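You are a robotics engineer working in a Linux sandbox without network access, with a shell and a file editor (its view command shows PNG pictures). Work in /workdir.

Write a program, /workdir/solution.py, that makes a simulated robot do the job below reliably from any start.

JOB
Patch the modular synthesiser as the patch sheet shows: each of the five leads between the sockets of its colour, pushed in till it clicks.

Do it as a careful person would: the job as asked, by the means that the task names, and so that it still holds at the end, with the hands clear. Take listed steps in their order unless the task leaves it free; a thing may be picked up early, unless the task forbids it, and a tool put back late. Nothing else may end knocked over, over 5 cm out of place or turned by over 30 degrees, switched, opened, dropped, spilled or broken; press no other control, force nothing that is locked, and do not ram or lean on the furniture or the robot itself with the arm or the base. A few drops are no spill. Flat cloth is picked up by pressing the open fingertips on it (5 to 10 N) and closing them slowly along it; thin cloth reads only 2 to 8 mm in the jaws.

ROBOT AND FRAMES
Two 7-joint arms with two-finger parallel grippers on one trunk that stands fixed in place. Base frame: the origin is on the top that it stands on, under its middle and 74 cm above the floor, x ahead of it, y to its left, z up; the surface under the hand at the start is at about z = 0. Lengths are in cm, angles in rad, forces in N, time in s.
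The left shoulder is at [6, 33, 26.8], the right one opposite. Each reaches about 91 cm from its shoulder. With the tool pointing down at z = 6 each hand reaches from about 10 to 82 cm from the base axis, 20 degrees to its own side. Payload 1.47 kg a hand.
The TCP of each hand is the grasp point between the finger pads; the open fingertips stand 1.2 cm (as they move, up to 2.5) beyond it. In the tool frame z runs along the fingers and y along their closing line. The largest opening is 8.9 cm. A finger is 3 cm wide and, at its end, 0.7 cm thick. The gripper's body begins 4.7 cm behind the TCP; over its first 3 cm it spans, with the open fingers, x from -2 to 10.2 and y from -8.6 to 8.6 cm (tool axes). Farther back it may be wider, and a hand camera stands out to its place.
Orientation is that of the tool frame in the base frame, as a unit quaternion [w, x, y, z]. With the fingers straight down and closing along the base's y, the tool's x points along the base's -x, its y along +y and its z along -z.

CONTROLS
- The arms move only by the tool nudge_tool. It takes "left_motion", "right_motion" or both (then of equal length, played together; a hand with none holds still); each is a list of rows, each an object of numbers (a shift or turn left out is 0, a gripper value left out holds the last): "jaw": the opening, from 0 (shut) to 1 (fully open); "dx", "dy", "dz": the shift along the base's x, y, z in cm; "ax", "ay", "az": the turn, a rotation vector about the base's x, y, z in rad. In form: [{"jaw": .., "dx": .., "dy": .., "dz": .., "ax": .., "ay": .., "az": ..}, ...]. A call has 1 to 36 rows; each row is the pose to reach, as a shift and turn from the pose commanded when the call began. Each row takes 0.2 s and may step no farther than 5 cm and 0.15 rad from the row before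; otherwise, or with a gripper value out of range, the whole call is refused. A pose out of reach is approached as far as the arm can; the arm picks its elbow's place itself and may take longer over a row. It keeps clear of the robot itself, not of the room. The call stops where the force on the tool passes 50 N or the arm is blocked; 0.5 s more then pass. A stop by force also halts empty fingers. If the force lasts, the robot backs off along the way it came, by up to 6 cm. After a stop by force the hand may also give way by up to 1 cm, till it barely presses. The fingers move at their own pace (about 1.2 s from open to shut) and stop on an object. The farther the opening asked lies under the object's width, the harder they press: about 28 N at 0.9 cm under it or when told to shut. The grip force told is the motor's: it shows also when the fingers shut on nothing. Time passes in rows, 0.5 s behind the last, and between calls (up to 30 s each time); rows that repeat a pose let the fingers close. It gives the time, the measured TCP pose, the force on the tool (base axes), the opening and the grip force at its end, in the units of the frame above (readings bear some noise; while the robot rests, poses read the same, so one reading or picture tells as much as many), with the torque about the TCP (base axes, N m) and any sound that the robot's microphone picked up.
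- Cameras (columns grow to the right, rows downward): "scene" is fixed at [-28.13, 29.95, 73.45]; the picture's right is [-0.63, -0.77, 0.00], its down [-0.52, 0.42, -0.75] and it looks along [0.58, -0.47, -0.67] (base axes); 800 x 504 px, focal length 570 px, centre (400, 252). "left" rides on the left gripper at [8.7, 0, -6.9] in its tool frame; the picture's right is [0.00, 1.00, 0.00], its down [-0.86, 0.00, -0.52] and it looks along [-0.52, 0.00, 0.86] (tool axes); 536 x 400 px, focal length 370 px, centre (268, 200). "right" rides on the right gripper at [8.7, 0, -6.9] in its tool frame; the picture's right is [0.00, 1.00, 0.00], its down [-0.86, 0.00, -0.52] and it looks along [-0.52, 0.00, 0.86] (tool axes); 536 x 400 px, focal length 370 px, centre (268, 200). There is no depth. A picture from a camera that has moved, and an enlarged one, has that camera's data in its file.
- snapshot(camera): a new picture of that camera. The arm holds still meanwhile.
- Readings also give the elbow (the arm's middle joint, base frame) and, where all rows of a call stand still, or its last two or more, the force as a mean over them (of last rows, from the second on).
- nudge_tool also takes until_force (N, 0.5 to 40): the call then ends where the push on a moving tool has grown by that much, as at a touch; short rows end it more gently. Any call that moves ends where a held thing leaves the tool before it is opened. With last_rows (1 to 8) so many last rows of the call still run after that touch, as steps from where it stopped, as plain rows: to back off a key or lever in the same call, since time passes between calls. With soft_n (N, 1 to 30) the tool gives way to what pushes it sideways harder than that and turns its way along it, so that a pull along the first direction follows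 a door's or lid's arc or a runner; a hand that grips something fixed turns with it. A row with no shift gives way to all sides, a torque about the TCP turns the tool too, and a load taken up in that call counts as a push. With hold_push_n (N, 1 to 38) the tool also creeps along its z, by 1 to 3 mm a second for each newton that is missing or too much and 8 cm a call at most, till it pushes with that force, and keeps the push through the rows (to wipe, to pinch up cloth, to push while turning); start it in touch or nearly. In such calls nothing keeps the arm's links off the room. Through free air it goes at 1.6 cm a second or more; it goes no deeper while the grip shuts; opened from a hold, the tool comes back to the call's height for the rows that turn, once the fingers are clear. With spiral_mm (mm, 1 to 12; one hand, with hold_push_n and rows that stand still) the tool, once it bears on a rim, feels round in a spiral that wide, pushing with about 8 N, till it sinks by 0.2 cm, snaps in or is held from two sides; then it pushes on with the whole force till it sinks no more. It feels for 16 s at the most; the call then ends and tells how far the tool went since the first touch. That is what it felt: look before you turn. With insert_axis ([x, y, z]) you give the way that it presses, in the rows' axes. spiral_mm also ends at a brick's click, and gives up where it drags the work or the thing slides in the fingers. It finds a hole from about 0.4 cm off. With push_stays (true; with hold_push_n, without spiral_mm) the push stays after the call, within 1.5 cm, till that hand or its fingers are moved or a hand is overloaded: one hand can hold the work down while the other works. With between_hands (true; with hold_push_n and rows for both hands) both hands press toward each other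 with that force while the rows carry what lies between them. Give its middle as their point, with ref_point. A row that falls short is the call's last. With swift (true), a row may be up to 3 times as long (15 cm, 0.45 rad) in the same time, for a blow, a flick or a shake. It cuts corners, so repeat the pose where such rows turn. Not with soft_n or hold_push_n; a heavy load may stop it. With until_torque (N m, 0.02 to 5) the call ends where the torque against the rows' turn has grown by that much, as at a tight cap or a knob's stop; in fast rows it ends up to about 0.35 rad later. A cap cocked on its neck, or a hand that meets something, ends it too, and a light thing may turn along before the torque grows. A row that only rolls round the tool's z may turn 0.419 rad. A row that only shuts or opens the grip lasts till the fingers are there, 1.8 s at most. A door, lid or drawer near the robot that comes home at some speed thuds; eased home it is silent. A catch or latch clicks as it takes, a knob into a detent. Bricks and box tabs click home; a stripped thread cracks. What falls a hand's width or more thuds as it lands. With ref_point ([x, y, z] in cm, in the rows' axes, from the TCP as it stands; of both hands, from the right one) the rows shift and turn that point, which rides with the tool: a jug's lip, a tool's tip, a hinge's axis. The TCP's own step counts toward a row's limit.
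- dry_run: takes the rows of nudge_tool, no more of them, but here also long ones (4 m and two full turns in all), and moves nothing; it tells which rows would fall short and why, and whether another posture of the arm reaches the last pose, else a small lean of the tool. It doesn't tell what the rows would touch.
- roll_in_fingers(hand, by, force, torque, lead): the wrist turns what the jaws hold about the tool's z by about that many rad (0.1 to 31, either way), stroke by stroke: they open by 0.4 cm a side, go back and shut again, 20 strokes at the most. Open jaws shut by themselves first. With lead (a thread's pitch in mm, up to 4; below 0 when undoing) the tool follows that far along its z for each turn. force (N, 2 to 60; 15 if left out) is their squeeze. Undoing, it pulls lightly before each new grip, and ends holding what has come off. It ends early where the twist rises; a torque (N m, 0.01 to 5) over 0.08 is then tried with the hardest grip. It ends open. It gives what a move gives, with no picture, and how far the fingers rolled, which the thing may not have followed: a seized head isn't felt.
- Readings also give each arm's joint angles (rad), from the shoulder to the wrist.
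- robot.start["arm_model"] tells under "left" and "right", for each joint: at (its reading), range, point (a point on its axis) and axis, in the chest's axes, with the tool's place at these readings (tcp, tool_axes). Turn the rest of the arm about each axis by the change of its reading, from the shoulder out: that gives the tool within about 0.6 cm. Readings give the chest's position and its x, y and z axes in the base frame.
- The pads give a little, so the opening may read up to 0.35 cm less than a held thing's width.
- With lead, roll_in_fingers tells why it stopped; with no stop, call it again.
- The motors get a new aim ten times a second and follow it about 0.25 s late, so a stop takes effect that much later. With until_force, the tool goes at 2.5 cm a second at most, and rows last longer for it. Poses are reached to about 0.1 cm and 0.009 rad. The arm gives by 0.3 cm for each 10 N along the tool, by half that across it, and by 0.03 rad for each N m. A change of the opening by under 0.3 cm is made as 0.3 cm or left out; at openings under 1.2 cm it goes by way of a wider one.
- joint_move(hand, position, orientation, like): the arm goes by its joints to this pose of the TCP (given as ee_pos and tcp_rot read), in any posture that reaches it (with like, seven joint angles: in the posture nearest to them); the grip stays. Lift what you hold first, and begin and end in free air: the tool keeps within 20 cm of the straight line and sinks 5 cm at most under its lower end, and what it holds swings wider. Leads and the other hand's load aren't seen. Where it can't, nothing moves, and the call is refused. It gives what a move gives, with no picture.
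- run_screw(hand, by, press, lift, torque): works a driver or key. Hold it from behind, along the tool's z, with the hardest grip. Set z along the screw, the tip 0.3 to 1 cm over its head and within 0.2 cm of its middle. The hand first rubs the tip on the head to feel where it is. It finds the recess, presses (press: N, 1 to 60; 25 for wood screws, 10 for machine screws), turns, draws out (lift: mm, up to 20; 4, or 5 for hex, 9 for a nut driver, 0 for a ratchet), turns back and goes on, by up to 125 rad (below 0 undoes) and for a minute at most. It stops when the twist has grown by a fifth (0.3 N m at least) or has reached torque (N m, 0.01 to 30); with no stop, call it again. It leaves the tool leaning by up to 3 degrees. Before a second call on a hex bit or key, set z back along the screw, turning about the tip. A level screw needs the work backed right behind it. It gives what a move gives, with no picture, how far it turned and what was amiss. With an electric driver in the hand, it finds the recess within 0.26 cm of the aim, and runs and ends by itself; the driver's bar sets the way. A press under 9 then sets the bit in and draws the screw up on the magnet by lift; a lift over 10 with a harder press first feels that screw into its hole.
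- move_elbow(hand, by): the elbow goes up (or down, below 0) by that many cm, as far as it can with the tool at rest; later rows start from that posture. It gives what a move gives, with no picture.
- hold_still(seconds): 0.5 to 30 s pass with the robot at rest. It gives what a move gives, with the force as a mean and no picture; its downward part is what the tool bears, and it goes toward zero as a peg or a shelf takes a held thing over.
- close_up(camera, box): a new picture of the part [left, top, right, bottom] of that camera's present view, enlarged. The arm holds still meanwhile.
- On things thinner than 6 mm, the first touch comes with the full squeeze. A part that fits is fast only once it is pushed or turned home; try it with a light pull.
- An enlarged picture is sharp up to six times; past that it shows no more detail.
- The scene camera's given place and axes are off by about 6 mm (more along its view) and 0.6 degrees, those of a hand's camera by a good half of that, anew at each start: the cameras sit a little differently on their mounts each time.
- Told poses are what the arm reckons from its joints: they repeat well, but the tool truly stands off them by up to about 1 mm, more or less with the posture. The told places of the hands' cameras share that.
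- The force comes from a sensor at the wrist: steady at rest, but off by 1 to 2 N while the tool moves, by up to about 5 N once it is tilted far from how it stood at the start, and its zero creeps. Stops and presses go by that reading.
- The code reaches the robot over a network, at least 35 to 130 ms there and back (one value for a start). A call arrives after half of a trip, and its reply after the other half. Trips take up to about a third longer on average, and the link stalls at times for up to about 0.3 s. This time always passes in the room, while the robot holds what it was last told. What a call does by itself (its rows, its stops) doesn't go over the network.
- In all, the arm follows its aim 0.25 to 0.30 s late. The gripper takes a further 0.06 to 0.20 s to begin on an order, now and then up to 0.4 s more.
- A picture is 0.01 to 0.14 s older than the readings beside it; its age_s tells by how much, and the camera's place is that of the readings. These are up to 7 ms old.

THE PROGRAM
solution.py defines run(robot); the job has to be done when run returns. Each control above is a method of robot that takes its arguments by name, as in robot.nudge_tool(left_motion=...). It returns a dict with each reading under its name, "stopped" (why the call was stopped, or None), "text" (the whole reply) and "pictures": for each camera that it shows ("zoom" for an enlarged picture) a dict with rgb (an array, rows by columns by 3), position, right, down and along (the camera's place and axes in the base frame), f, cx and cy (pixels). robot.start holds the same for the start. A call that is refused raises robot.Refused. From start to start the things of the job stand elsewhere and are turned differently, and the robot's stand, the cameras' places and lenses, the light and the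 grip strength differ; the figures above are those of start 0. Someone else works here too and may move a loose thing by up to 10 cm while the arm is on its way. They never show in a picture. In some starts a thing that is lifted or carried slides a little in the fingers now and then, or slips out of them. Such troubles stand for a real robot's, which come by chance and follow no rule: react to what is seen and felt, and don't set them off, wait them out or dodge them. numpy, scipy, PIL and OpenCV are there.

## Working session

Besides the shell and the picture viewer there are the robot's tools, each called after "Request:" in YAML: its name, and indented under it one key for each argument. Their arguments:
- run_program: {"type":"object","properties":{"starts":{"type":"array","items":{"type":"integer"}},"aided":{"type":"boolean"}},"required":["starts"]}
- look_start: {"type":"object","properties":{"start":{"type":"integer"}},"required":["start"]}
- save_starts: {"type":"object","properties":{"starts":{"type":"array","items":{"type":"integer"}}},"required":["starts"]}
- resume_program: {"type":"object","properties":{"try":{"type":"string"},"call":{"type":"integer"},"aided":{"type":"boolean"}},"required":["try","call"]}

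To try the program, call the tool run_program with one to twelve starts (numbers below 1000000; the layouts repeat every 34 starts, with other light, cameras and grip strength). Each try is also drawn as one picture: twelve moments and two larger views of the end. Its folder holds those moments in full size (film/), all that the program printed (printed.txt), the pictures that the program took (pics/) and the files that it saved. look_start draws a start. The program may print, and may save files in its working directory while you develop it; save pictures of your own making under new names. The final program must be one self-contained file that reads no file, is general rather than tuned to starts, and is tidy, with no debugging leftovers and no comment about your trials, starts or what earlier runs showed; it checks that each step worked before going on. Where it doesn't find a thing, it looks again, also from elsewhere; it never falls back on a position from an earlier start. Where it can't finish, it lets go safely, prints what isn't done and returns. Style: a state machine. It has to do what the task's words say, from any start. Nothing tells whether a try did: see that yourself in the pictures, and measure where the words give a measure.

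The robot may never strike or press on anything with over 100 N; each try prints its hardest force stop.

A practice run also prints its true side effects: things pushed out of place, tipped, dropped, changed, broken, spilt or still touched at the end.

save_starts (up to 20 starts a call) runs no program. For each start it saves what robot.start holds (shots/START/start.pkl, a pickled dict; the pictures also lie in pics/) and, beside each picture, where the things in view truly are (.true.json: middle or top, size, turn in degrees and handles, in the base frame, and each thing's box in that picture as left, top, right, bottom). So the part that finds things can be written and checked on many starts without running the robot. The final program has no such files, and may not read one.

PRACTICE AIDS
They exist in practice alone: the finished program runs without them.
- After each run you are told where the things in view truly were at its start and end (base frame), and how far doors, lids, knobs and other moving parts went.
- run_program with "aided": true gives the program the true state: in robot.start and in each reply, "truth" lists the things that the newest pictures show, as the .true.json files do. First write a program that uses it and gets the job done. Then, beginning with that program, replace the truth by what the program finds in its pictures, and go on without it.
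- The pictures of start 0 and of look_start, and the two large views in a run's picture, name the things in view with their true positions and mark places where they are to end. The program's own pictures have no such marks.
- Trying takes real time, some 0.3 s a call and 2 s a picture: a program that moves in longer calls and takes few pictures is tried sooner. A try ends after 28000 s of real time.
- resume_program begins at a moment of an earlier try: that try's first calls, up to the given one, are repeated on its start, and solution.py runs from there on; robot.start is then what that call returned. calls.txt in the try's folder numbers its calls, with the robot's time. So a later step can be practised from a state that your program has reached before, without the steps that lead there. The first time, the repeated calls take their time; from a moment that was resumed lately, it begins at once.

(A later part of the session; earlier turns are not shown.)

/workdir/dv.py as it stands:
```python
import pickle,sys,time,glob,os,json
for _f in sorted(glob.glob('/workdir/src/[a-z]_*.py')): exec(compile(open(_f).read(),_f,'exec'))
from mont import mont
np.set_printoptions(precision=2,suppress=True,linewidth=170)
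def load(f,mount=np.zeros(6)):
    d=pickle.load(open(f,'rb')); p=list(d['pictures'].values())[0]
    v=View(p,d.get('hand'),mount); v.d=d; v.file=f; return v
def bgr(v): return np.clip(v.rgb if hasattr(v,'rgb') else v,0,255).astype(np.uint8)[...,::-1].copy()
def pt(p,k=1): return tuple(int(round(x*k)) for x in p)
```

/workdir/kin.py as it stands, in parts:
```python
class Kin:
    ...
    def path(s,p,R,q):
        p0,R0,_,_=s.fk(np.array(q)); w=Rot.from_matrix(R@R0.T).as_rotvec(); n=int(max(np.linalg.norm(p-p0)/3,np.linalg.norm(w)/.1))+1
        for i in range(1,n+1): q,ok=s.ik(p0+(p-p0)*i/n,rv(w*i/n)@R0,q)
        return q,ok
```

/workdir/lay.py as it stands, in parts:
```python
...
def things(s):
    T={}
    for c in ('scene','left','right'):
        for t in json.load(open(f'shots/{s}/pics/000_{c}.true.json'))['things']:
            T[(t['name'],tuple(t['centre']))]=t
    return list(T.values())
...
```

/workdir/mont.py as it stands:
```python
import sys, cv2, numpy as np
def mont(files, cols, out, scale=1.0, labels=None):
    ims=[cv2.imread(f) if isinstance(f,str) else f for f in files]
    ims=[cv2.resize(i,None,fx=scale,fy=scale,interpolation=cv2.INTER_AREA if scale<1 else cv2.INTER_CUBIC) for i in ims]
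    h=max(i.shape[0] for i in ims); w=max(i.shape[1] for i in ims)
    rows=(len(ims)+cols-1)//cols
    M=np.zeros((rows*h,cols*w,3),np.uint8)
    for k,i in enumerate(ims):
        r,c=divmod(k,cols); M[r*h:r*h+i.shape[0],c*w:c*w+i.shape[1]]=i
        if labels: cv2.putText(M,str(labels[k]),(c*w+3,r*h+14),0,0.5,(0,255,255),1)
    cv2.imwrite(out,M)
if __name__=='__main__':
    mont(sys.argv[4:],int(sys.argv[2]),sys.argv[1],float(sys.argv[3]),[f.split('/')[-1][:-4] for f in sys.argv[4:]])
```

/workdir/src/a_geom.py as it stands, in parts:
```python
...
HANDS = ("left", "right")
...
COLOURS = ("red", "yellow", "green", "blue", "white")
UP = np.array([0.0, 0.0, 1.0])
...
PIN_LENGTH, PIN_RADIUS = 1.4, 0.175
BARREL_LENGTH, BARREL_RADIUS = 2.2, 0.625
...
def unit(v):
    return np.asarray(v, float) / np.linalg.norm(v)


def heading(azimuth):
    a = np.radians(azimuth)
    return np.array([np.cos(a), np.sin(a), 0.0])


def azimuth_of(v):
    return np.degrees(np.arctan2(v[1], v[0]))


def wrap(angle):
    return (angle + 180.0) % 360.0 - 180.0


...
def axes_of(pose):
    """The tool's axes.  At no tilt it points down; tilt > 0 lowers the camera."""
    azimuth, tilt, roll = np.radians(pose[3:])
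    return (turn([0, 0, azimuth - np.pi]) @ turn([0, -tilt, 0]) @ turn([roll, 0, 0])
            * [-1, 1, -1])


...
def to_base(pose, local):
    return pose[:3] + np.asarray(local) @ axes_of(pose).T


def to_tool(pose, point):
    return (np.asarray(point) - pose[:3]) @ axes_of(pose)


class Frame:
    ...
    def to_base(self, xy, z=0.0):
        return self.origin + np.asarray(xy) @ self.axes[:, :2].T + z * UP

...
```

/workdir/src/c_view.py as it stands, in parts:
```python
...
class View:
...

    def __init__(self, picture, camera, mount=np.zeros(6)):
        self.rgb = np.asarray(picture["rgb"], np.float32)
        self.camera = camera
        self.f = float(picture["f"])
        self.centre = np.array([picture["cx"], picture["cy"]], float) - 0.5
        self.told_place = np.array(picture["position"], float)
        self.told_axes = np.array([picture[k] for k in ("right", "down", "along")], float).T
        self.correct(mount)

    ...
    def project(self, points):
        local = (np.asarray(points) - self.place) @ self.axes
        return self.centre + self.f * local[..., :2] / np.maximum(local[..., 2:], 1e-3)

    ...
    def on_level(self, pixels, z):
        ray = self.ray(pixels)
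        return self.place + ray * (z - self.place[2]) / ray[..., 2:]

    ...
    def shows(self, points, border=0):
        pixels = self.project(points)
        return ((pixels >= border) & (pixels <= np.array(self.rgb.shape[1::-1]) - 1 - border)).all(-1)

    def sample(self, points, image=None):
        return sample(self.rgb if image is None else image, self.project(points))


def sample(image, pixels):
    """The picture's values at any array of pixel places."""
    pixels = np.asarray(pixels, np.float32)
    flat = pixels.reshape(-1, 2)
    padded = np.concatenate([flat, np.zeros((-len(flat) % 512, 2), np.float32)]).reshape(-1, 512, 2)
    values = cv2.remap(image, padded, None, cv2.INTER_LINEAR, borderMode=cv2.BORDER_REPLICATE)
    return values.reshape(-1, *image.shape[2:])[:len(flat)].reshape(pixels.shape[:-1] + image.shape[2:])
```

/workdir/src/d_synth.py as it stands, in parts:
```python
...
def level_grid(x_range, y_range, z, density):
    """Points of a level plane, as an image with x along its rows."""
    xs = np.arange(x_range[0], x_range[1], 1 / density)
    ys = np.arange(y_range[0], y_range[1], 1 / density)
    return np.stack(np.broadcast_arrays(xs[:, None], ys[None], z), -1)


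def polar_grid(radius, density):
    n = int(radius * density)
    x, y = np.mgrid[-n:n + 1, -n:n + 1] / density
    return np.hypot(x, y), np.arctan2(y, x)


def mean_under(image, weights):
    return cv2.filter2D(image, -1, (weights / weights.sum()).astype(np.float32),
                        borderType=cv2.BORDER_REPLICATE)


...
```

View /workdir/tmp/m.png

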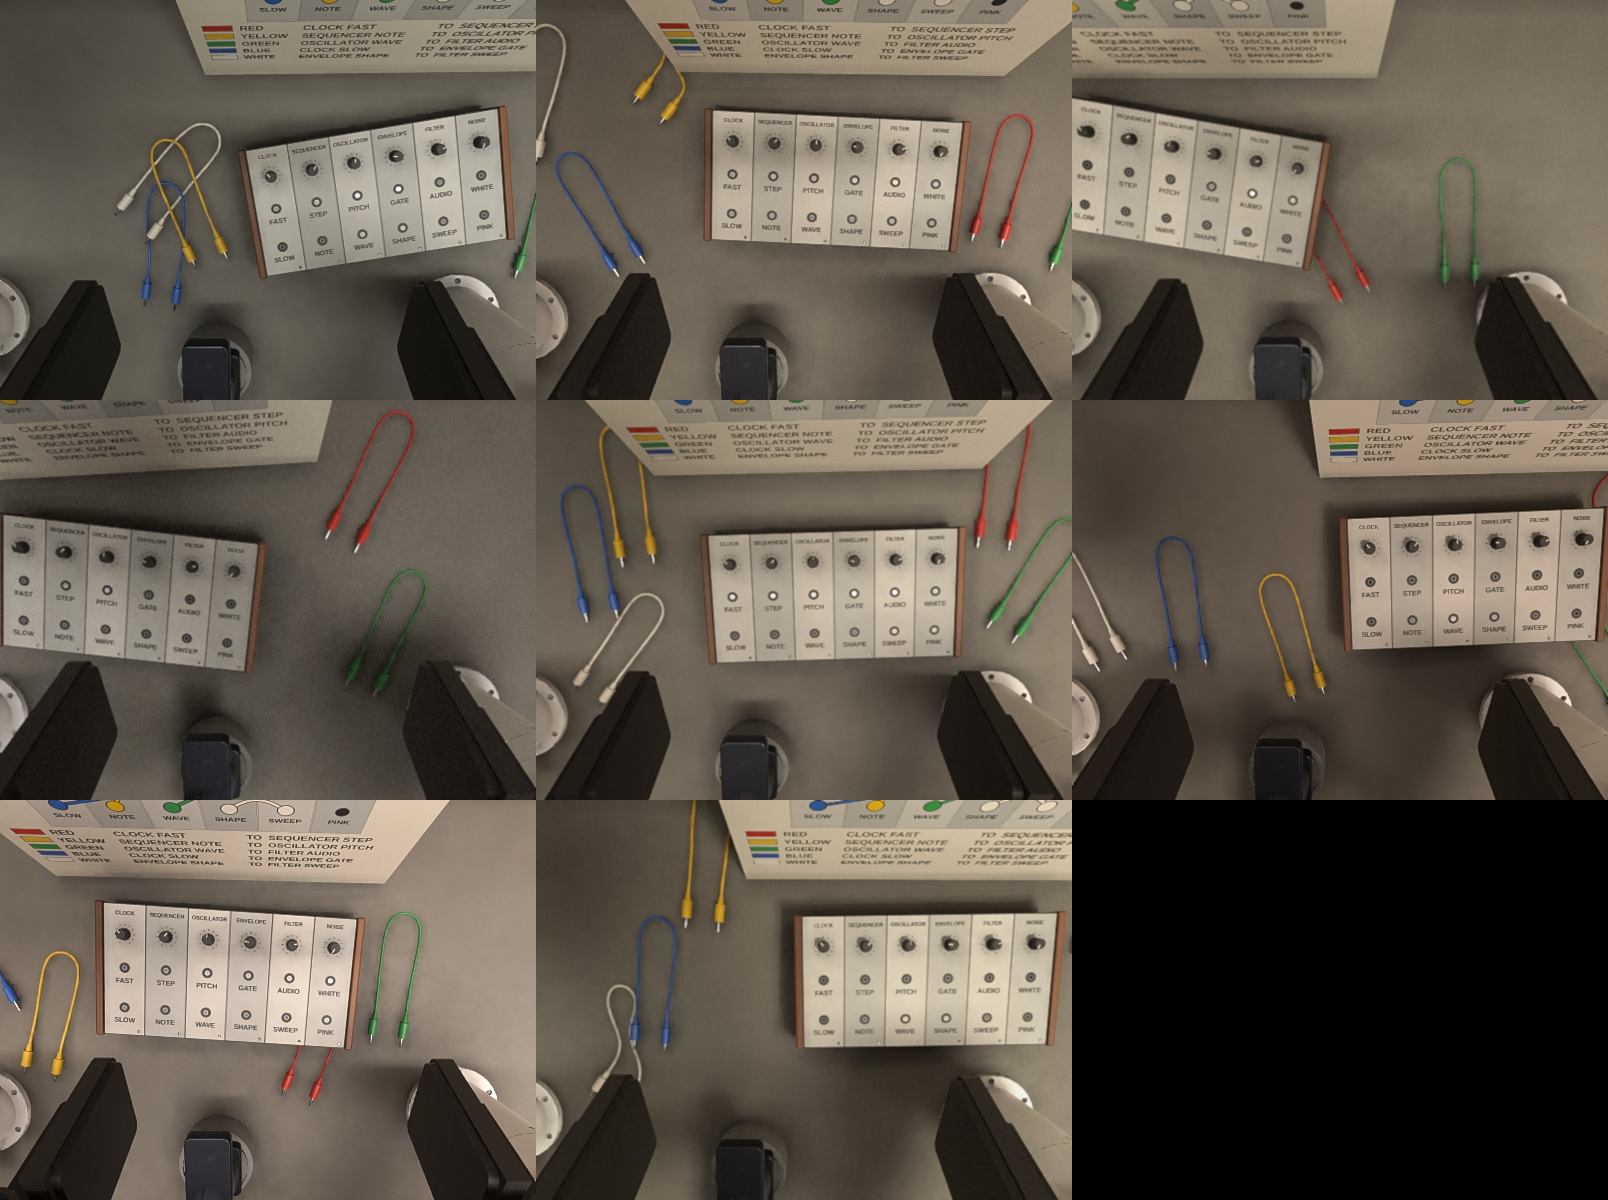

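```bash
cd /workdir && python - <<'EOF'
import pickle,numpy as np
L=pickle.load(open('tmp/layouts.pkl','rb'))
print(type(L), L[0] if not isinstance(L,dict) else L[0])
import matplotlib
EOF
python - <<'EOF'
import pickle,numpy as np,cv2
L=pickle.load(open('/workdir/tmp/layouts.pkl','rb'))
ims=[]
col=dict(red=(0,0,255),yellow=(0,200,220),green=(0,160,0),blue=(255,60,0),white=(255,255,255))
for n in range(34):
    l=L[n]; k=2.4; im=np.full((150,330,3),90,np.uint8)
    P=lambda x,y:(int(165-y*k),int(140-x*k))
    x,y,a=l['synth']; c,s=np.cos(np.radians(a)),np.sin(np.radians(a))
    cv2.polylines(im,[np.array([P(x+c*u-s*v,y+s*u+c*v) for u,v in((-8.2,-16),(8.2,-16),(8.2,16),(-8.2,16))])],True,(0,0,0))
    if l['sheet'] is not None:
        x,y,a=l['sheet']; c,s=np.cos(np.radians(a)),np.sin(np.radians(a))
        cv2.polylines(im,[np.array([P(x+c*u-s*v,y+s*u+c*v) for u,v in((0,-21),(10.6,-21),(10.6,21),(0,21))])],True,(160,160,160))
    for b in((6,33),(6,-33),(0,0)): cv2.circle(im,P(*b),12,(200,200,200))
    for cn,ps in l['plugs'].items():
        for c_,az in ps:
            d=np.array([np.cos(np.radians(az)),np.sin(np.radians(az))])
            cv2.circle(im,P(*c_[:2]),2,col[cn],-1); cv2.line(im,P(*c_[:2]),P(*(np.array(c_[:2])-5*d)),col[cn])
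    cv2.putText(im,str(n),(3,14),0,.5,(0,255,255)); im[:,0]=0; im[0]=0; ims.append(im)
import sys; sys.path.insert(0,'/workdir')
from mont import mont
mont(ims,5,'/workdir/tmp/m2.png')
EOF
```

```text
<class 'dict'> {'synth': (np.float64(25.000000000000036), np.float64(-21.166666666667105), np.float64(9.0)), 'sheet': (38.800000000000004, -20.0, 1.0), 'plugs': {'red': [(array([ 31.2, -43.9,   0.6]), 174.0), (array([ 30.8, -48.1,   0.6]), 174.0)], 'yellow': [(array([15. ,  3.6,  0.7]), 202.0), (array([16.2, -0.7,  0.6]), 203.0)], 'green': [(array([ 13.03855662, -45.58992379,   0.6       ]), np.float64(169.25733393583778)), (array([ 13.83855662, -41.48992379,   0.6       ]), np.float64(169.25733393583778))], 'blue': [(array([9.6, 9.8, 0.6]), 171.0), (array([8.9, 5.7, 0.6]), 171.0)], 'white': [(array([22.1, 12.1,  0.6]), 141.0), (array([18.2,  8.3,  0.6]), 142.0)]}}Traceback (most recent call last):
  File "<stdin>", line 4, in <module>
ModuleNotFoundError: No module named 'matplotlib'
```

View /workdir/tmp/m2.png

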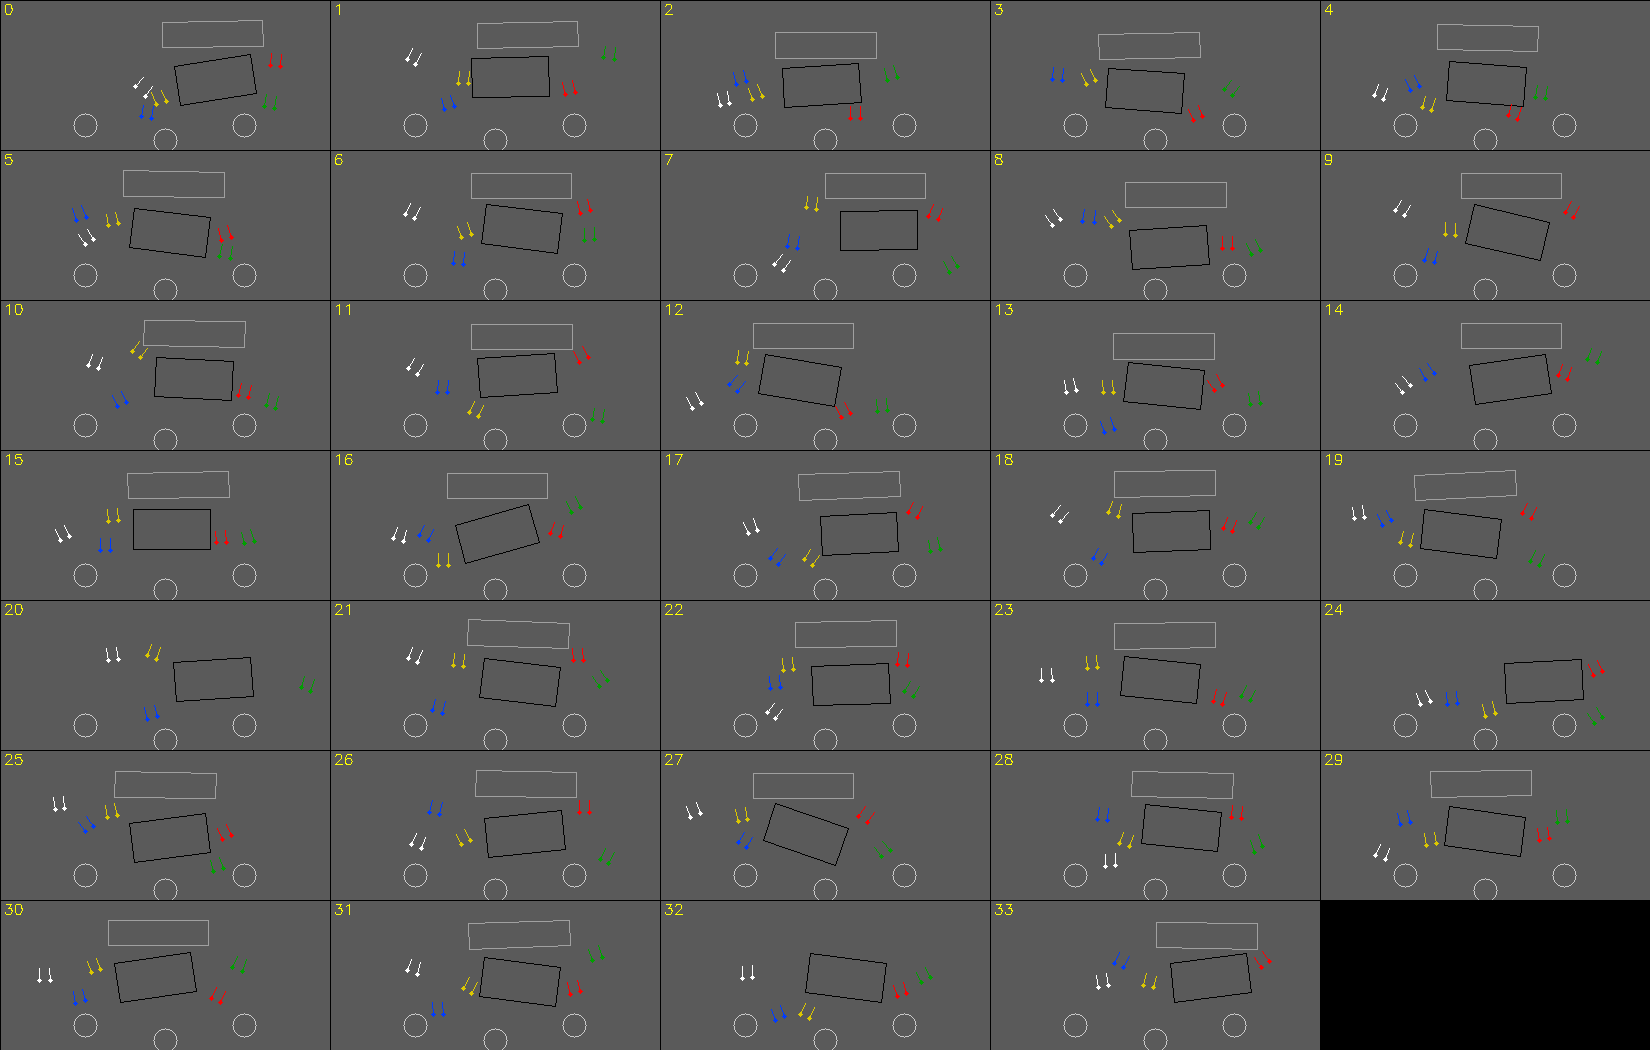

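```bash
cd /workdir && ls runs/007_start5 runs/006_start5 runs/008_start5 runs/009_start1 | tr '\n' ' '; python - <<'EOF'
from dv import *
d=pickle.load(open('shots/0/start.pkl','rb')); print(d['arm_model']['left']['range'])
for f in sorted(glob.glob('runs/007_start5/*.pkl'))[:14]:
    d=pickle.load(open(f,'rb')); print(f,[ (k,p['rgb'].shape,p['f']) for k,p in d['pictures'].items()],[{k:v for k,v in t.items() if k not in('name',)} for t in d.get('truth',[]) if 'plug' in t['name'] and t['centre'][2]>2][:1])
EOF
```

```text
runs/006_start5: a0.pkl a0.png a1.pkl a1.png a2.pkl a2.png as.pkl as.png b0.pkl b0.png b1.pkl b1.png b2.pkl b2.png both.pkl both.png bs.pkl bs.png calls.txt film film.png pics printed.txt rel.pkl rel.png solution.py  runs/007_start5: calls.txt film film.png l0.pkl l0.png pics printed.txt r0.pkl r0.png r0z.pkl r0z.png r1z.pkl r1z.png r2z.pkl r2z.png s0.pkl s0.png solution.py  runs/008_start5: calls.txt film film.png pics printed.txt solution.py  runs/009_start1: calls.txt film film.png log.txt pics printed.txt solution.py [[-3.05433, 3.05433], [-2.02458, 2.05949], [-3.05433, 3.05433], [-0.05236, 3.15905], [-3.05433, 3.05433], [-1.65806, 3.10669], [-3.05433, 3.05433]]
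runs/007_start5/l0.pkl [('left', (400, 536, 3), 369.6)] [{'centre': [24.6, -0.5, 7.7], 'size': [1.3, 1.3, 4.6], 'yaw': 58.0, 'tilt': 4, 'foot_top_z': [5.3, 10.0]}]
runs/007_start5/r0.pkl [('right', (400, 536, 3), 369.6)] [{'centre': [24.6, -0.5, 7.6], 'size': [1.3, 1.3, 4.6], 'yaw': 58.0, 'tilt': 4, 'foot_top_z': [5.3, 10.0]}]
runs/007_start5/r0z.pkl [('zoom', (400, 536, 3), 1232.2)] [{'centre': [24.6, -0.5, 7.7], 'size': [1.3, 1.3, 4.6], 'yaw': 58.0, 'tilt': 4, 'foot_top_z': [5.3, 10.0]}]
runs/007_start5/r1z.pkl [('zoom', (400, 536, 3), 1232.2)] [{'centre': [24.7, -0.3, 7.0], 'size': [1.3, 1.3, 4.6], 'yaw': 58.0, 'tilt': 4, 'foot_top_z': [4.7, 9.3]}]
runs/007_start5/r2z.pkl [('zoom', (400, 536, 3), 1232.2)] [{'centre': [24.6, -0.3, 5.7], 'size': [1.3, 1.3, 4.6], 'yaw': 59.0, 'tilt': 0, 'foot_top_z': [3.4, 8.0]}]
runs/007_start5/s0.pkl [('scene', (504, 800, 3), 692.4)] [{'centre': [24.6, -0.5, 7.7], 'size': [1.3, 1.3, 4.6], 'yaw': 58.0, 'tilt': 4, 'foot_top_z': [5.3, 10.0]}]
```

```bash
cd /workdir && python - <<'EOF'
from dv import *
fs=['runs/006_start5/a0.pkl','runs/006_start5/a1.pkl','runs/006_start5/b0.pkl','runs/006_start5/b1.pkl','runs/007_start5/r0.pkl','runs/007_start5/r0z.pkl']
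mont([bgr(load(f)) for f in fs],3,'tmp/m.png',0.8)
d=pickle.load(open('shots/0/start.pkl','rb'))
print(json.load(open(glob.glob('shots/0/pics/*scene*.true.json')[0]))if 0 else open(glob.glob('shots/0/pics/*scene*.true.json')[0]).read().replace('\n','').replace('  ','')[:1500])
EOF
cat e6.py | head -70
```

```text
{"time_s": 0.0, "things": [{"name": "red mini lead", "centre": [40.2, -46.9, 0.3], "corners": [[33.0, -48.3, 0.6], [45.9, -49.0, 0.2], [46.2, -46.0, 0.2], [33.4, -44.1, 0.6]], "top_z": 0.6, "box": [453, 172, 500, 206]}, {"name": "red mini plug", "centre": [31.2, -43.9, 0.6], "size": [1.3, 1.3, 4.6], "yaw": -96.0, "tilt": 90, "foot_top_z": [-0.2, 1.4], "box": [485, 205, 500, 217]}, {"name": "red mini plug", "centre": [30.8, -48.1, 0.6], "size": [1.3, 1.3, 4.6], "yaw": -96.0, "tilt": 90, "foot_top_z": [-0.2, 1.4], "box": [500, 198, 516, 210]}, {"name": "yellow mini lead", "centre": [24.3, 4.6, 0.6], "corners": [[17.0, 4.4, 0.8], [18.2, 0.1, 0.6], [30.2, 5.1, 0.5], [29.5, 8.0, 0.6]], "top_z": 0.9, "box": [276, 328, 356, 378]}, {"name": "yellow mini plug", "centre": [15.0, 3.6, 0.7], "size": [1.3, 1.3, 4.6], "yaw": -68.0, "tilt": 85, "foot_top_z": [-0.4, 1.7], "box": [337, 376, 364, 393]}, {"name": "yellow mini plug", "centre": [16.2, -0.7, 0.6], "size": [1.3, 1.3, 4.6], "yaw": -67.0, "tilt": 89, "foot_top_z": [-0.3, 1.5], "box": [356, 358, 382, 372]}, {"name": "green mini lead", "centre": [22.5, -45.3, 0.3], "corners": [[15.2, -46.0, 0.6], [28.0, -47.8, 0.2], [28.5, -44.9, 0.2], [16.0, -41.9, 0.6]], "top_z": 0.6, "box": [504, 212, 523, 231]}, {"name": "blue mini lead", "centre": [18.4, 6.8, 0.4], "corners": [[11.1, 5.3, 0.6], [24.0, 4.8, 0.6], [24.5, 7.8, 0.3], [11.8, 9.5, 0.6]], "top_z": 0.6, "box": [292, 351, 357, 421]}, {"name": "blue mini plug", "centre": [9.6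, 9.8, 0.6], "s
import io,contextlib
def run(robot):
    out=[]
    with contextlib.redirect_stdout(io.StringIO()): go(robot,out)
    open('log.txt','w').write('\n'.join(out))
def go(robot,out):
    b=B(robot); t0=time.time()
    P=[t for t in robot.start['truth'] if 'plug' in t['name']]
    def cost(t):
        x,y,_=t['centre']; d=np.hypot(x-6,abs(y)-33); return max(0,23-d)+max(0,x-31)+(0 if t['name'][0] in 'wg' else 2)+max(0,abs(y)-50)
    t=min(P,key=cost); h='left' if t['centre'][1]>0 else 'right'; name=t['name']; sg=1 if h=='left' else -1
    for k in('left','right'): b.move(k,b.cmd[k][0]+[-5,0,6])
    yaw=t['yaw']+90; c=np.array(t['centre'])
    R=tool(yaw)
    if b.jmove(h,np.r_[c[:2],30],R) is None: out.append('refused'); return
    b.move(h,np.r_[c[:2],10],jaw=.25)
    def find(near):
        r=b.call('snapshot',camera=h); L=[t for t in r['truth'] if t['name']==name]
        return min(L,key=lambda t:np.linalg.norm(t['centre']-near)) if L else None
    t2=find(c); out.append(f'{name} {t["centre"]} -> {t2 and t2["centre"]}')
    c=np.array(t2['centre']); yaw=t2['yaw']+90; R=tool(yaw); u=R@[1,0,0]
    pin=int(c[0]*10)%2
    g=c+u*(2.7 if pin else -.2)
    b.move(h,np.r_[g[:2],5],R); b.move(h,np.r_[g[:2],2.7]); b.move(h,jaw=0,extra=4)
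    out.append(f'pin {pin} width {b.last[h+"_grip_width"]} force {b.last[h+"_grip_force"]}')
    def rep(r):
        p,R=b.pose(h); rr=b.call('snapshot',camera=h); L=[t for t in rr['truth'] if t['name']==name]
        t=min(L,key=lambda t:np.linalg.norm(t['centre']-p)) if L else None
        out.append(f'{r["time"]} w {r[h+"_grip_width"]} {t and (R.T@(t["centre"]-p),t["tilt"])} {r["stopped"]} {[l for l in r["text"].split(chr(10)) if "heard" in l]}')
    rep(b.last)
    rep(b.move(h,np.r_[g[:2],42]))
    for i in range(4):
        rep(b.move(h,[27,sg*22,45],tool(0)))
        rep(b.move(h,[30,sg*40,38],tool(sg*15),step=1.5))
    out.append(str(time.time()-t0))
```

View /workdir/tmp/m.png

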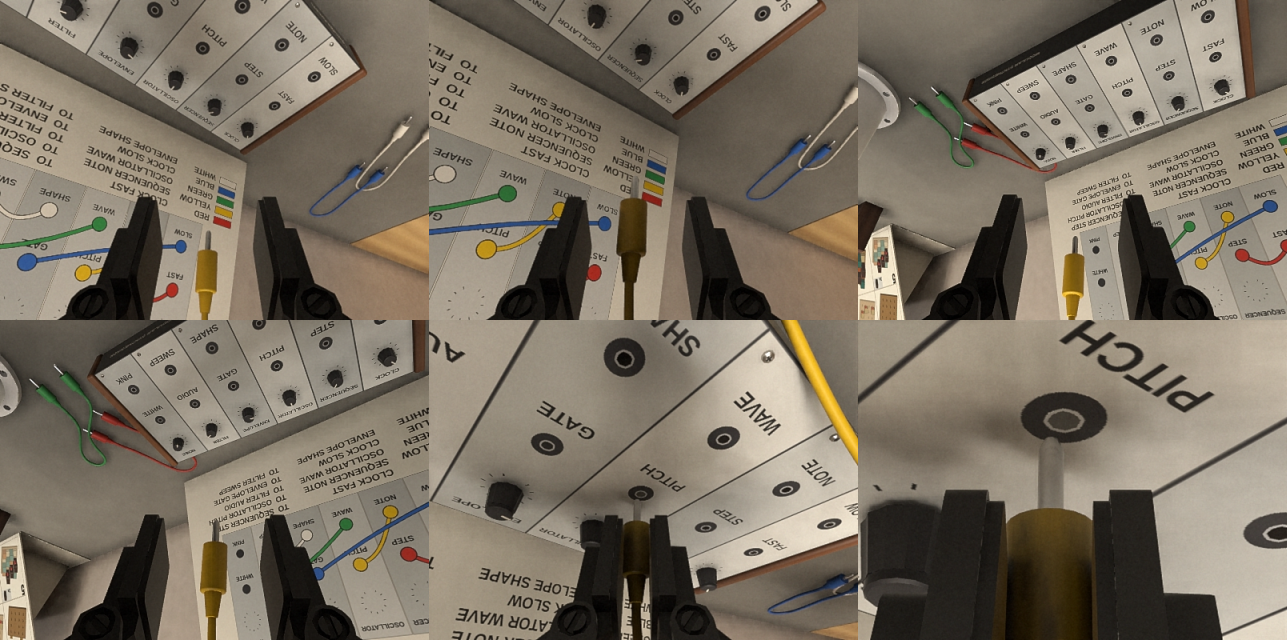

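```bash
cd /workdir && cat > src/f_plug.py <<'EOF'


# ------------------------------------------------------------ finding plugs

# Hue and strength of each lead's colour, in the plane of log colours across grey.
CHROMA = np.array([[1, -1, 0], [1, 1, -2]]).T / np.sqrt([2, 6])
TINTS = {"red": (33, 0.7), "yellow": (82, 0.8), "green": (168, 0.42), "blue": (-116, 0.6)}


class Plug:
    """The middle of a plug barrel's front face, and the way its pin points."""

    def __init__(self, front, axis, score=0.0):
        self.front, self.axis, self.score = np.asarray(front, float), unit(axis), score

    def along(self, distance):
        return self.front + distance * self.axis

    def in_tool(self, pose):
        return Plug(to_tool(pose, self.front), self.axis @ axes_of(pose), self.score)

    def in_base(self, pose):
        return Plug(to_base(pose, self.front), axes_of(pose) @ self.axis, self.score)


def colour_cast(views):
    """The gains of a camera's channels, from pictures of mostly grey things."""
    pixels = np.concatenate([v.rgb[::4, ::4].reshape(-1, 3) for v in views])
    pixels = pixels[pixels.min(1) > 40]
    return np.median(pixels / pixels.mean(1, keepdims=True), 0).astype(np.float32)


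def ink_of(view, colour, scale):
    """How well each pixel matches a lead's colour, from 0 to 1."""
    logs = np.log(cv2.GaussianBlur(view.rgb / view.cast, (0, 0), max(0.5, 0.015 * scale)) + 12)
    a, b = np.moveaxis(logs @ CHROMA, -1, 0)
    strength = np.hypot(a, b)
    if colour == "white":
        light = logs.mean(-1)
        small = cv2.resize(light, None, fx=2.5 / scale, fy=2.5 / scale, interpolation=cv2.INTER_AREA)
        ground = cv2.resize(ndimage.median_filter(small, 13, mode="reflect"), light.shape[::-1])
        ink = np.clip((light - ground) / 0.4, 0, 1) * np.clip((0.26 - strength) / 0.12, 0, 1)
    else:
        hue, full = TINTS[colour]
        off = np.abs(wrap(np.degrees(np.arctan2(b, a)) - hue))
        ink = np.minimum(strength / full, 1) * np.clip((30 - off) / 14, 0, 1)
    return ink.astype(np.float32)


def outline():
    """Points of a plug's outline: part, place along the axis, radius, angle round the axis."""
    points = []
    for side, angle in enumerate((0.0, np.pi)):
        points += [(side, -t, BARREL_RADIUS, angle) for t in np.linspace(0.15, 2.05, 8)]
        points += [(2 + side, -BARREL_LENGTH - t, 0.37 - 0.15 * t, angle) for t in (0.45, 0.6, 0.75, 0.9)]
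        points += [(4 + side, t, PIN_RADIUS, angle) for t in (0.6, 0.8, 1.0, 1.2)]
    points += [(6, 0.0, BARREL_RADIUS, a) for a in np.radians([35, 47, 59, 68, 112, 121, 133, 145])]
    points += [(7, -BARREL_LENGTH, BARREL_RADIUS, -a) for a in np.radians([25, 35, 45, 135, 145, 155])]
    points += [(8, PIN_LENGTH, PIN_RADIUS, a) for a in np.radians([65, 90, 115])]
    return np.array(points).T


OUTLINE = outline()
PARTS = np.array([(OUTLINE[0] == k) / (OUTLINE[0] == k).sum() for k in range(9)]).T
INK_WEIGHTS = np.array([1.0, 1.0, 0.6, 0.6, 0.0, 0.0, 1.2, 0.8, 0.0]) / 5.2
EDGE_WEIGHTS = np.array([1.0, 1.0, 0.5, 0.5, 0.8, 0.8, 1.0, 0.5, 0.6]) / 6.7


def outline_pixels(view, fronts, axes):
    """The outline's pixels and outward directions for many plugs at once."""
    _, along, radius, angle = OUTLINE
    sight = fronts - BARREL_LENGTH / 2 * axes - view.place
    sight /= np.linalg.norm(sight, axis=1, keepdims=True)
    side = np.cross(axes, sight)
    side /= np.linalg.norm(side, axis=1, keepdims=True)
    ahead = np.cross(sight, side)
    bulge = np.cross(axes, side)
    flat = (bulge * ahead).sum(1, keepdims=True)
    bulge *= np.sign(flat)
    cos, sin = np.cos(angle)[:, None], np.sin(angle)[:, None]
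    points = (fronts[:, None] + along[:, None] * axes[:, None]
              + radius[:, None] * (cos * side[:, None] + sin * bulge[:, None]))
    normals = (np.abs(flat) + 1e-3)[:, None] * cos * side[:, None] + sin * ahead[:, None]
    pixels = view.project(points)
    outward = view.project(points + 1e-3 * normals) - pixels
    return pixels, outward / np.linalg.norm(outward, axis=-1, keepdims=True)


class Likeness:
    """Scores how well plugs of one colour fit a picture, at several degrees of blur."""

    BLURS = (0.16, 0.07, 0.03)

    def __init__(self, view, colour, near, ink=1.0):
        self.view, self.ink = view, ink
        scale = view.scale(near)
        layers = np.dstack([ink_of(view, colour, scale), np.log(view.rgb.mean(-1) + 12)])
        self.sigmas = [max(0.5, blur * scale) for blur in self.BLURS]
        self.layers = [cv2.GaussianBlur(layers, (0, 0), s) for s in self.sigmas]

    def __call__(self, fronts, axes, level):
        pixels, outward = outline_pixels(self.view, fronts, axes)
        reach = outward * (self.sigmas[level] + 0.7)
        steps = sample(self.layers[level], pixels - reach) - sample(self.layers[level], pixels + reach)
        inks, edges = steps[..., 0] @ PARTS, np.abs(steps[..., 1] @ PARTS)
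        ink = 0.7 * inks @ INK_WEIGHTS + 0.3 * inks[:, [0, 1, 6]].min(1)
        return self.ink * ink + 0.5 * (edges / (edges + 0.15)) @ EDGE_WEIGHTS


def fit_plug(likenesses, guess, spread, leans, draws=1500):
    """The plug that fits the pictures best near a guess.

    `spread` holds the doubt in its place as three vectors, `leans` that in its axis as two.
    """
    random = np.random.default_rng(0)
    middle = guess.along(-BARREL_LENGTH / 2)

    def plugs(values):
        axes = guess.axis + values[:, 3:] @ np.asarray(leans)
        axes /= np.linalg.norm(axes, axis=1, keepdims=True)
        return middle + values[:, :3] @ np.asarray(spread) + BARREL_LENGTH / 2 * axes, axes

    def scores(values, level):
        fronts, axes = plugs(values)
        return np.mean([like(fronts, axes, level) for like in likenesses], 0) - 0.004 * (values ** 2).sum(1)

    values = random.normal(size=(draws, 5))
    best = values[scores(values, 0).argmax()]
    size = np.r_[np.minimum(1, 0.3 / np.linalg.norm(spread, axis=1)),
                 np.minimum(1, 0.15 / np.linalg.norm(leans, axis=1))]
    shape = np.diag(size)
    for level in (0, 0, 0, 1, 1, 1, 1, 2, 2, 2, 2):
        values = best + random.normal(size=(200, 5)) @ shape
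        top = values[np.argsort(-scores(values, level))[:25]]
        shape = np.linalg.cholesky((top - best).T @ (top - best) / 25 + np.diag(0.04 * size) ** 2).T
        best = top.mean(0)
    fronts, axes = plugs(best[None])
    return Plug(fronts[0], axes[0], float(scores(best[None], 2)[0]))


def fit_lying(likenesses, guess, doubt=0.4, draws=600):
    """Fit a plug that lies about level."""
    across = np.cross(UP, guess.axis)
    return fit_plug(likenesses, guess, np.diag([doubt, doubt, 0.1]), [0.25 * across, 0.05 * UP], draws)


def search_lying(view, colour, level=0.0):
    """The plugs of one colour that a picture shows lying on a level surface, best first."""
    z = level + BARREL_RADIUS
    near = view.on_level(view.centre, z)
    like = Likeness(view, colour, near)
    density = 5
    grid = level_grid((-6, 50), (near[1] - 36, near[1] + 36), z, density)
    ink = view.sample(grid, like.layers[2][..., 0]) * view.shows(grid, 4)
    r, _ = polar_grid(2.2, density)
    blobs = mean_under(ink, r < 0.55) - mean_under(ink, r > 1.5)
    peaks = np.argwhere((blobs == ndimage.maximum_filter(blobs, 11)) & (blobs > 0.25))
    axes = np.array([heading(a) for a in range(0, 360, 12) for _ in range(5)])
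    slides = np.tile(np.linspace(-0.6, 0.6, 5), 30)[:, None] + BARREL_LENGTH / 2
    found = []
    for i, j in sorted(peaks, key=lambda p: -blobs[tuple(p)])[:10]:
        fronts = grid[i, j] + slides * axes
        scores = like(fronts, axes, 1)
        if scores.max() > 0.25:
            first = Plug(fronts[scores.argmax()], axes[scores.argmax()])
            plug = fit_lying([like], first, 0.2, 100)
            found.append(facing(like, plug))
    return sorted(found, key=lambda plug: -plug.score)


def facing(like, plug):
    """The plug or its reverse, whichever has the cord behind it."""
    reverse = Plug(plug.along(-BARREL_LENGTH), -plug.axis)
    across = unit(np.cross(UP, plug.axis))

    def cord(option):
        lengths = np.linspace(0.3, 3.2, 12)[:, None, None]
        fan = option.along(-BARREL_LENGTH - lengths) + lengths * np.linspace(-0.3, 0.3, 9)[:, None] * across
        return like.view.sample(fan, like.layers[2][..., 0]).mean(0).max()

    return plug if cord(plug) >= cord(reverse) else fit_lying([like], reverse, 0.2, 100)
EOF
python - <<'EOF'
import re
s=open('/workdir/src/c_view.py').read()
s=s.replace('''    def __init__(self, picture, camera, mount=np.zeros(6)):
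        self.rgb = np.asarray(picture["rgb"], np.float32)
        self.camera = camera
''','''    def __init__(self, picture, camera, mount=np.zeros(6), cast=None):
        self.rgb = np.asarray(picture["rgb"], np.float32)
        self.camera = camera
        self.cast = colour_cast([self]) if cast is None else cast
''')
open('/workdir/src/c_view.py','w').write(s)
EOF
cat >> dv.py <<'EOF'
def draw(im,v,p,c=(255,0,255),k=1):
    px,_=outline_pixels(v,p.front[None],p.axis[None])
    for q in px[0]: cv2.circle(im,pt(q+.5-.5/k,k),1 if k>1 else 0,c,-1)
    return im
def crop(v,p,size=3.2,out=200,extra=()):
    c=v.project(p.along(-.9)); r=size*v.scale(p.front); k=out/(2*r)
    M=np.array([[k,0,out/2-k*c[0]],[0,k,out/2-k*c[1]]]); im=cv2.warpAffine(bgr(v),M,(out,out),flags=cv2.INTER_CUBIC)
    for pl,col in ((p,(255,0,255)),)+tuple((e,(255,255,0)) for e in extra):
        px,_=outline_pixels(v,pl.front[None],pl.axis[None])
        for q in px[0]: cv2.circle(im,pt(M@np.r_[q,1]),1,col,-1)
    return im
EOF
cat > t12.py <<'EOF'
from dv import *
L=pickle.load(open('tmp/layouts.pkl','rb'))
for f in sorted(glob.glob('runs/013_*/over.pkl'))+sorted(glob.glob('runs/014_*/side*.pkl')):
    n=int(f.split('start')[1].split('/')[0]); v=load(f); out=[]; t=time.time()
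    for c in COLOURS:
        T=L[n]['plugs'].get(c,[]); seen=[q for q in T if v.shows(q[0],8)]; hit=0
        for p in search_lying(v,c):
            m=[q for q in T if np.linalg.norm(q[0]-p.along(-.9))<1.5]
            if m: hit+=1; out.append('%s%.2f%s'%(c[0],p.score,'' if abs(wrap(m[0][1]-azimuth_of(p.axis)))<8 else '!%d'%wrap(m[0][1]-azimuth_of(p.axis))))
            else: out.append('(%s%.2f@%d,%d)'%(c[0],p.score,*p.front[:2]))
        if hit<len(seen): out.append('MISS'+c[0]*(len(seen)-hit))
    print(n,' '.join(out),'%.1fs'%(time.time()-t))
EOF
python t12.py
```

```text
0 (r0.40@11,-6) (r0.38@43,0) (r0.37@26,-37) (r0.37@19,-39) (r0.36@21,-38) (r0.36@28,-37) (r0.35@16,-40) (r0.33@34,-36) (r0.33@28,-3) y0.86 y0.84 (y0.42@42,0) (y0.40@27,8) (y0.39@20,6) (y0.36@21,6) (y0.35@29,3) (y0.34@24,3) (y0.32@24,8) g0.86 (g0.57@41,-2) (g0.31@19,-41) b0.93 b0.92 (b0.54@41,-2) (b0.41@24,6) (b0.36@18,9) (b0.34@24,8) (b0.33@18,4) (b0.32@16,9) (b0.32@14,4) (b0.32@22,4) w1.16 w1.12 (w0.72@11,-7) (w0.70@33,-35) (w0.69@28,-4) (w0.64@10,-35) (w0.60@1,-1) (w0.59@10,-30) (w0.57@17,-38) (w0.40@27,-37) 0.9s
10 r0.89 r0.86 (r0.52@43,7) (r0.32@22,-35) (r0.29@32,-32) (r0.29@32,-36) y0.86 y0.85 (y0.47@43,6) (y0.32@38,7) (y0.30@40,10) g0.83 (g0.52@41,6) b0.87 b0.84 (b0.36@41,8) (b0.31@27,25) (b0.30@28,21) (b0.29@18,20) (w0.71@32,-26) (w0.70@5,26) (w0.66@33,3) (w0.66@8,-38) (w0.66@11,-33) (w0.66@11,-31) (w0.64@17,4) (w0.61@15,-26) (w0.61@1,-2) (w0.49@42,11) 0.7s
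12 r0.78 r0.78 (r0.36@29,-5) (r0.33@16,-3) (r0.32@16,-3) (r0.31@28,-5) (r0.30@23,-4) (r0.27@13,-4) g0.86 g0.80 (g0.39@45,18) (w0.68@5,-27) (w0.68@5,-27) (w0.66@5,26) (w0.62@11,-34) (w0.62@1,-2) (w0.60@1,-2) (w0.60@12,-1) (w0.59@8,-38) (w0.57@28,-4) (w0.56@11,-32) 0.6s
19 r0.82 r0.81 (r0.30@35,-21) (r0.29@37,-18) g0.99 g0.86 (g0.36@14,-24) (g0.31@17,-25) (g0.27@25,-24) (w0.74@9,-38) (w0.66@6,27) (w0.60@12,-2) (w0.59@29,-4) (w0.55@2,-1) (w0.54@12,-34) (w0.52@32,26) (w0.45@0,-3) (w0.42@39,-12) (w0.41@16,28) 0.5s
22 r0.84 r0.81 (r0.49@43,11) (r0.37@13,5) (r0.33@39,-30) (r0.31@25,-27) (r0.31@44,-35) (r0.29@37,-34) y0.85 y0.85 (y0.42@42,10) (y0.33@39,14) (y0.27@43,18) (y0.27@35,13) g0.80 g0.77 (g0.47@41,10) (g0.32@32,-41) (g0.28@23,-39) b0.78 b0.77 (b0.45@41,12) (b0.28@36,23) w1.13 w1.10 (w0.70@30,4) (w0.66@9,-37) (w0.66@13,4) (w0.64@31,-25) (w0.61@-5,-38) (w0.58@15,-27) (w0.58@2,-2) (w0.41@24,4) 0.7s
24 (r0.37@18,-8) (r0.37@15,-8) (r0.36@23,-7) (r0.35@32,-7) (r0.35@27,-7) (r0.34@42,-7) (r0.33@34,-39) (r0.23@16,-42) y0.88 y0.87 (y0.47@42,-9) (y0.32@16,-2) (y0.31@22,3) (y0.30@19,-2) (y0.29@25,1) (g0.51@41,-9) (g0.31@9,-43) (g0.31@16,-38) b0.85 b0.84 (b0.49@40,-9) w1.02 w0.98 (w0.86@7,-27) (w0.69@32,-9) (w0.67@15,-9) (w0.64@34,-39) (w0.61@16,-40) (w0.58@38,-5) (w0.42@26,-8) (w0.42@43,-4) 0.8s
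4 r0.91 r0.87 (r0.45@43,24) (r0.42@17,15) (r0.39@32,-19) (r0.39@22,15) (r0.38@35,14) (r0.35@27,-18) (r0.33@15,-11) y0.87 y0.83 (y0.50@41,20) (y0.47@46,12) (y0.32@19,24) (y0.30@27,22) (y0.29@25,22) g0.92 g0.90 (g0.55@40,19) (g0.48@46,5) (g0.32@24,-21) (g0.32@22,-25) (g0.31@23,-21) (g0.28@31,-27) b0.89 (b0.63@46,19) (b0.54@41,21) (w0.76@34,13) (w0.74@-5,-40) (w0.70@12,-34) (w0.69@6,26) (w0.69@32,-17) (w0.64@17,14) (w0.61@15,-16) (w0.58@8,-27) (w0.58@2,-2) (w0.45@30,13) 0.9s
7 (r0.49@42,-3) (r0.38@33,-6) (r0.38@26,-6) (r0.36@20,-6) (r0.36@22,-6) (r0.35@15,-6) (r0.35@22,-6) (r0.34@27,-40) (r0.32@24,-40) (r0.25@32,-40) y0.86 y0.85 (y0.50@46,-15) (y0.44@42,-3) (y0.43@42,2) (y0.35@38,3) (y0.32@42,6) (y0.32@45,6) (y0.32@38,6) (g0.56@46,-22) (g0.39@41,0) b0.82 b0.78 (b0.61@46,-8) (b0.47@41,-3) (b0.28@31,9) w1.04 (w0.67@33,-38) (w0.67@33,-8) (w0.64@15,-8) (w0.61@8,-37) (w0.56@37,0) (w0.54@10,-32) (w0.53@16,-39) (w0.48@40,0) (w0.41@27,-39) MISSw 0.9s
0 (r0.63@46,-7) (r0.51@46,-4) (r0.36@13,-6) y0.85 y0.85 (y0.52@45,-6) (y0.47@44,-3) (y0.43@27,8) (y0.36@27,7) (y0.34@30,7) (y0.34@27,3) (y0.32@29,3) (y0.31@23,6) (g0.45@44,-4) b0.86 b0.86 (b0.37@15,4) (b0.35@40,-2) (b0.32@24,7) (b0.32@16,9) (b0.31@23,4) (b0.31@22,4) (b0.25@18,8) w1.10 w1.08 (w0.68@12,-9) (w0.61@29,-6) (w0.56@38,-16) (w0.52@47,-2) (w0.49@-1,-6) (w0.49@39,0) (w0.48@-1,-14) (w0.37@23,-6) 0.8s
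0 y0.88 (y0.51@27,8) (y0.39@20,5) (y0.39@22,6) (y0.37@27,4) (y0.35@23,2) (y0.30@30,4) (y0.30@34,38) (y0.28@48,39) b0.81 b0.78 (b0.40@16,5) (b0.38@16,9) (b0.38@22,5) (b0.37@24,8) (b0.33@18,9) (b0.32@21,9) (b0.31@23,4) w0.85 w0.84 (w0.67@9,28) (w0.67@11,35) (w0.65@3,27) (w0.60@11,32) (w0.58@-1,3) (w0.54@8,10) (w0.49@5,3) (w0.39@44,14) 0.7s
0 r0.98 r0.93 (r0.28@46,-48) (r0.25@46,-46) g0.92 g0.89 (g0.37@28,-47) (g0.26@28,-43) (g0.23@17,-46) (w0.94@2,-37) (w0.65@35,-30) (w0.65@11,-33) (w0.61@6,-38) (w0.60@39,-30) (w0.59@8,-28) (w0.59@18,-33) (w0.54@8,-37) (w0.51@40,-34) (w0.34@41,-24) 0.5s
0 r0.94 r0.89 (r0.44@1,-85) (r0.33@2,-81) (r0.31@40,-44) (r0.30@39,-49) (y0.43@-1,-81) (y0.42@10,-83) (y0.39@10,-81) (y0.38@2,-81) (y0.29@2,-85) g0.90 (g0.32@27,-48) (g0.28@18,-46) (g0.26@29,-44) (g0.26@25,-48) (w0.59@31,-87) (w0.56@41,-43) (w0.48@6,-43) (w0.38@39,-48) (w0.31@39,-49) (w0.29@-1,-50) 0.6s
```

```bash
cd /workdir && python - <<'EOF'
from dv import *
R=[]
for n in range(34):
    d=pickle.load(open(f'shots/{n}/start.pkl','rb'))
    for h in HANDS:
        w,x,y,z=d[h+'_tcp_rot']; A=Rotation.from_quat([x,y,z,w]).as_matrix(); p=d['pictures'][h]
        R.append(np.r_[(np.array(p['position'])-d[h+'_ee_pos'])@A,np.array(p['along'])@A,p['f'],p['cx'],p['cy'],d['chest position'],d['arm_model'][h]['point'][0][0]])
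R=np.array(R); print(R.min(0)); print(R.max(0))
EOF
cat runs/008_start5/printed.txt | cut -c1-420 | head -30
```

```text
[  8.6   -0.08  -7.03  -0.52  -0.     0.85 369.6  268.   200.    -0.03  -0.02  26.78   6.  ]
[  8.8    0.09  -6.86  -0.52   0.     0.86 369.6  268.   200.     0.02   0.03  26.82   6.  ]
[] [23.96, -0.88, 7.73] [0.5, 0.8, -2.9] 54.6
[] [23.97, -0.87, 7.73] [0.3, 1.3, -6.5] 55.4
[] [23.96, -0.87, 7.86] [-0.3, 0.7, -7.2] 56.1
[] [23.98, -0.87, 8.04] [-0.7, 0.5, -7.0] 56.9
[] [23.98, -0.88, 8.36] [-1.3, -2.1, -0.9] 57.7
[] [23.97, -0.87, 8.43] [-0.4, -0.6, -1.7] 58.4
[] [23.96, -0.9, 8.5] [-0.3, 0.0, -2.3] 59.2
['heard: pop'] [23.99, -0.83, 9.82] [0.3, -0.3, 0.0] 60.4
    plug [24.6, -0.3, 7.8] 59.0 1 in hand [0.1  0.04 2.17]
[] [24.01, -0.82, 9.57] [0.2, -0.1, 0.0] 61.2
[] [23.96, -0.86, 9.31] [0.5, -0.4, 0.0] 62.0
[] [23.94, -0.85, 9.04] [0.4, 0.0, 0.1] 62.7
[] [23.95, -0.87, 8.9] [0.4, -1.8, 2.4] 63.5
[] [23.96, -0.87, 8.69] [0.0, -1.7, 4.8] 64.3
[] [23.97, -0.88, 8.41] [0.2, -0.9, 3.5] 65.0
[] [23.97, -0.89, 8.34] [-0.1, -2.1, 5.8] 65.8
[] [23.97, -0.88, 8.29] [-0.2, -2.9, 7.7] 66.6
[] [23.96, -0.86, 8.24] [-0.5, -4.2, 10.2] 67.3
[] [23.96, -0.86, 8.21] [-0.5, -4.6, 11.3] 68.1
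[] [23.95, -0.9, 8.17] [-0.7, -5.5, 13.3] 68.9
['heard: snap'] [23.95, -0.88, 7.77] [0.8, -3.0, 7.2] 69.7
[] [23.95, -0.88, 7.75] [0.4, -3.9, 9.0] 70.4
[] [23.95, -0.87, 7.75] [0.1, -5.2, 12.3] 71.2
[] [23.95, -0.87, 7.74] [0.0, -6.3, 15.1] 72.0
    plug [24.6, -0.3, 5.7] 59.0 0 in hand [0.06 0.07 2.21]
move right [23.96 -0.87  9.93] got [23.96 -0.89  9.35] q [ 2.33 -0.82 -1.31  2.77 -1.54  0.89 -1.56] F [0.0, -0.2, -0.2] w 1.15 None []
time: 73.6
left_ee_pos: [25.79, 20.81, 19.33]
left_tcp_rot: [0.137, 0.604, 0.778, -0.105]
left_wrist_force: [0.0, -0.1, 0.1]
```

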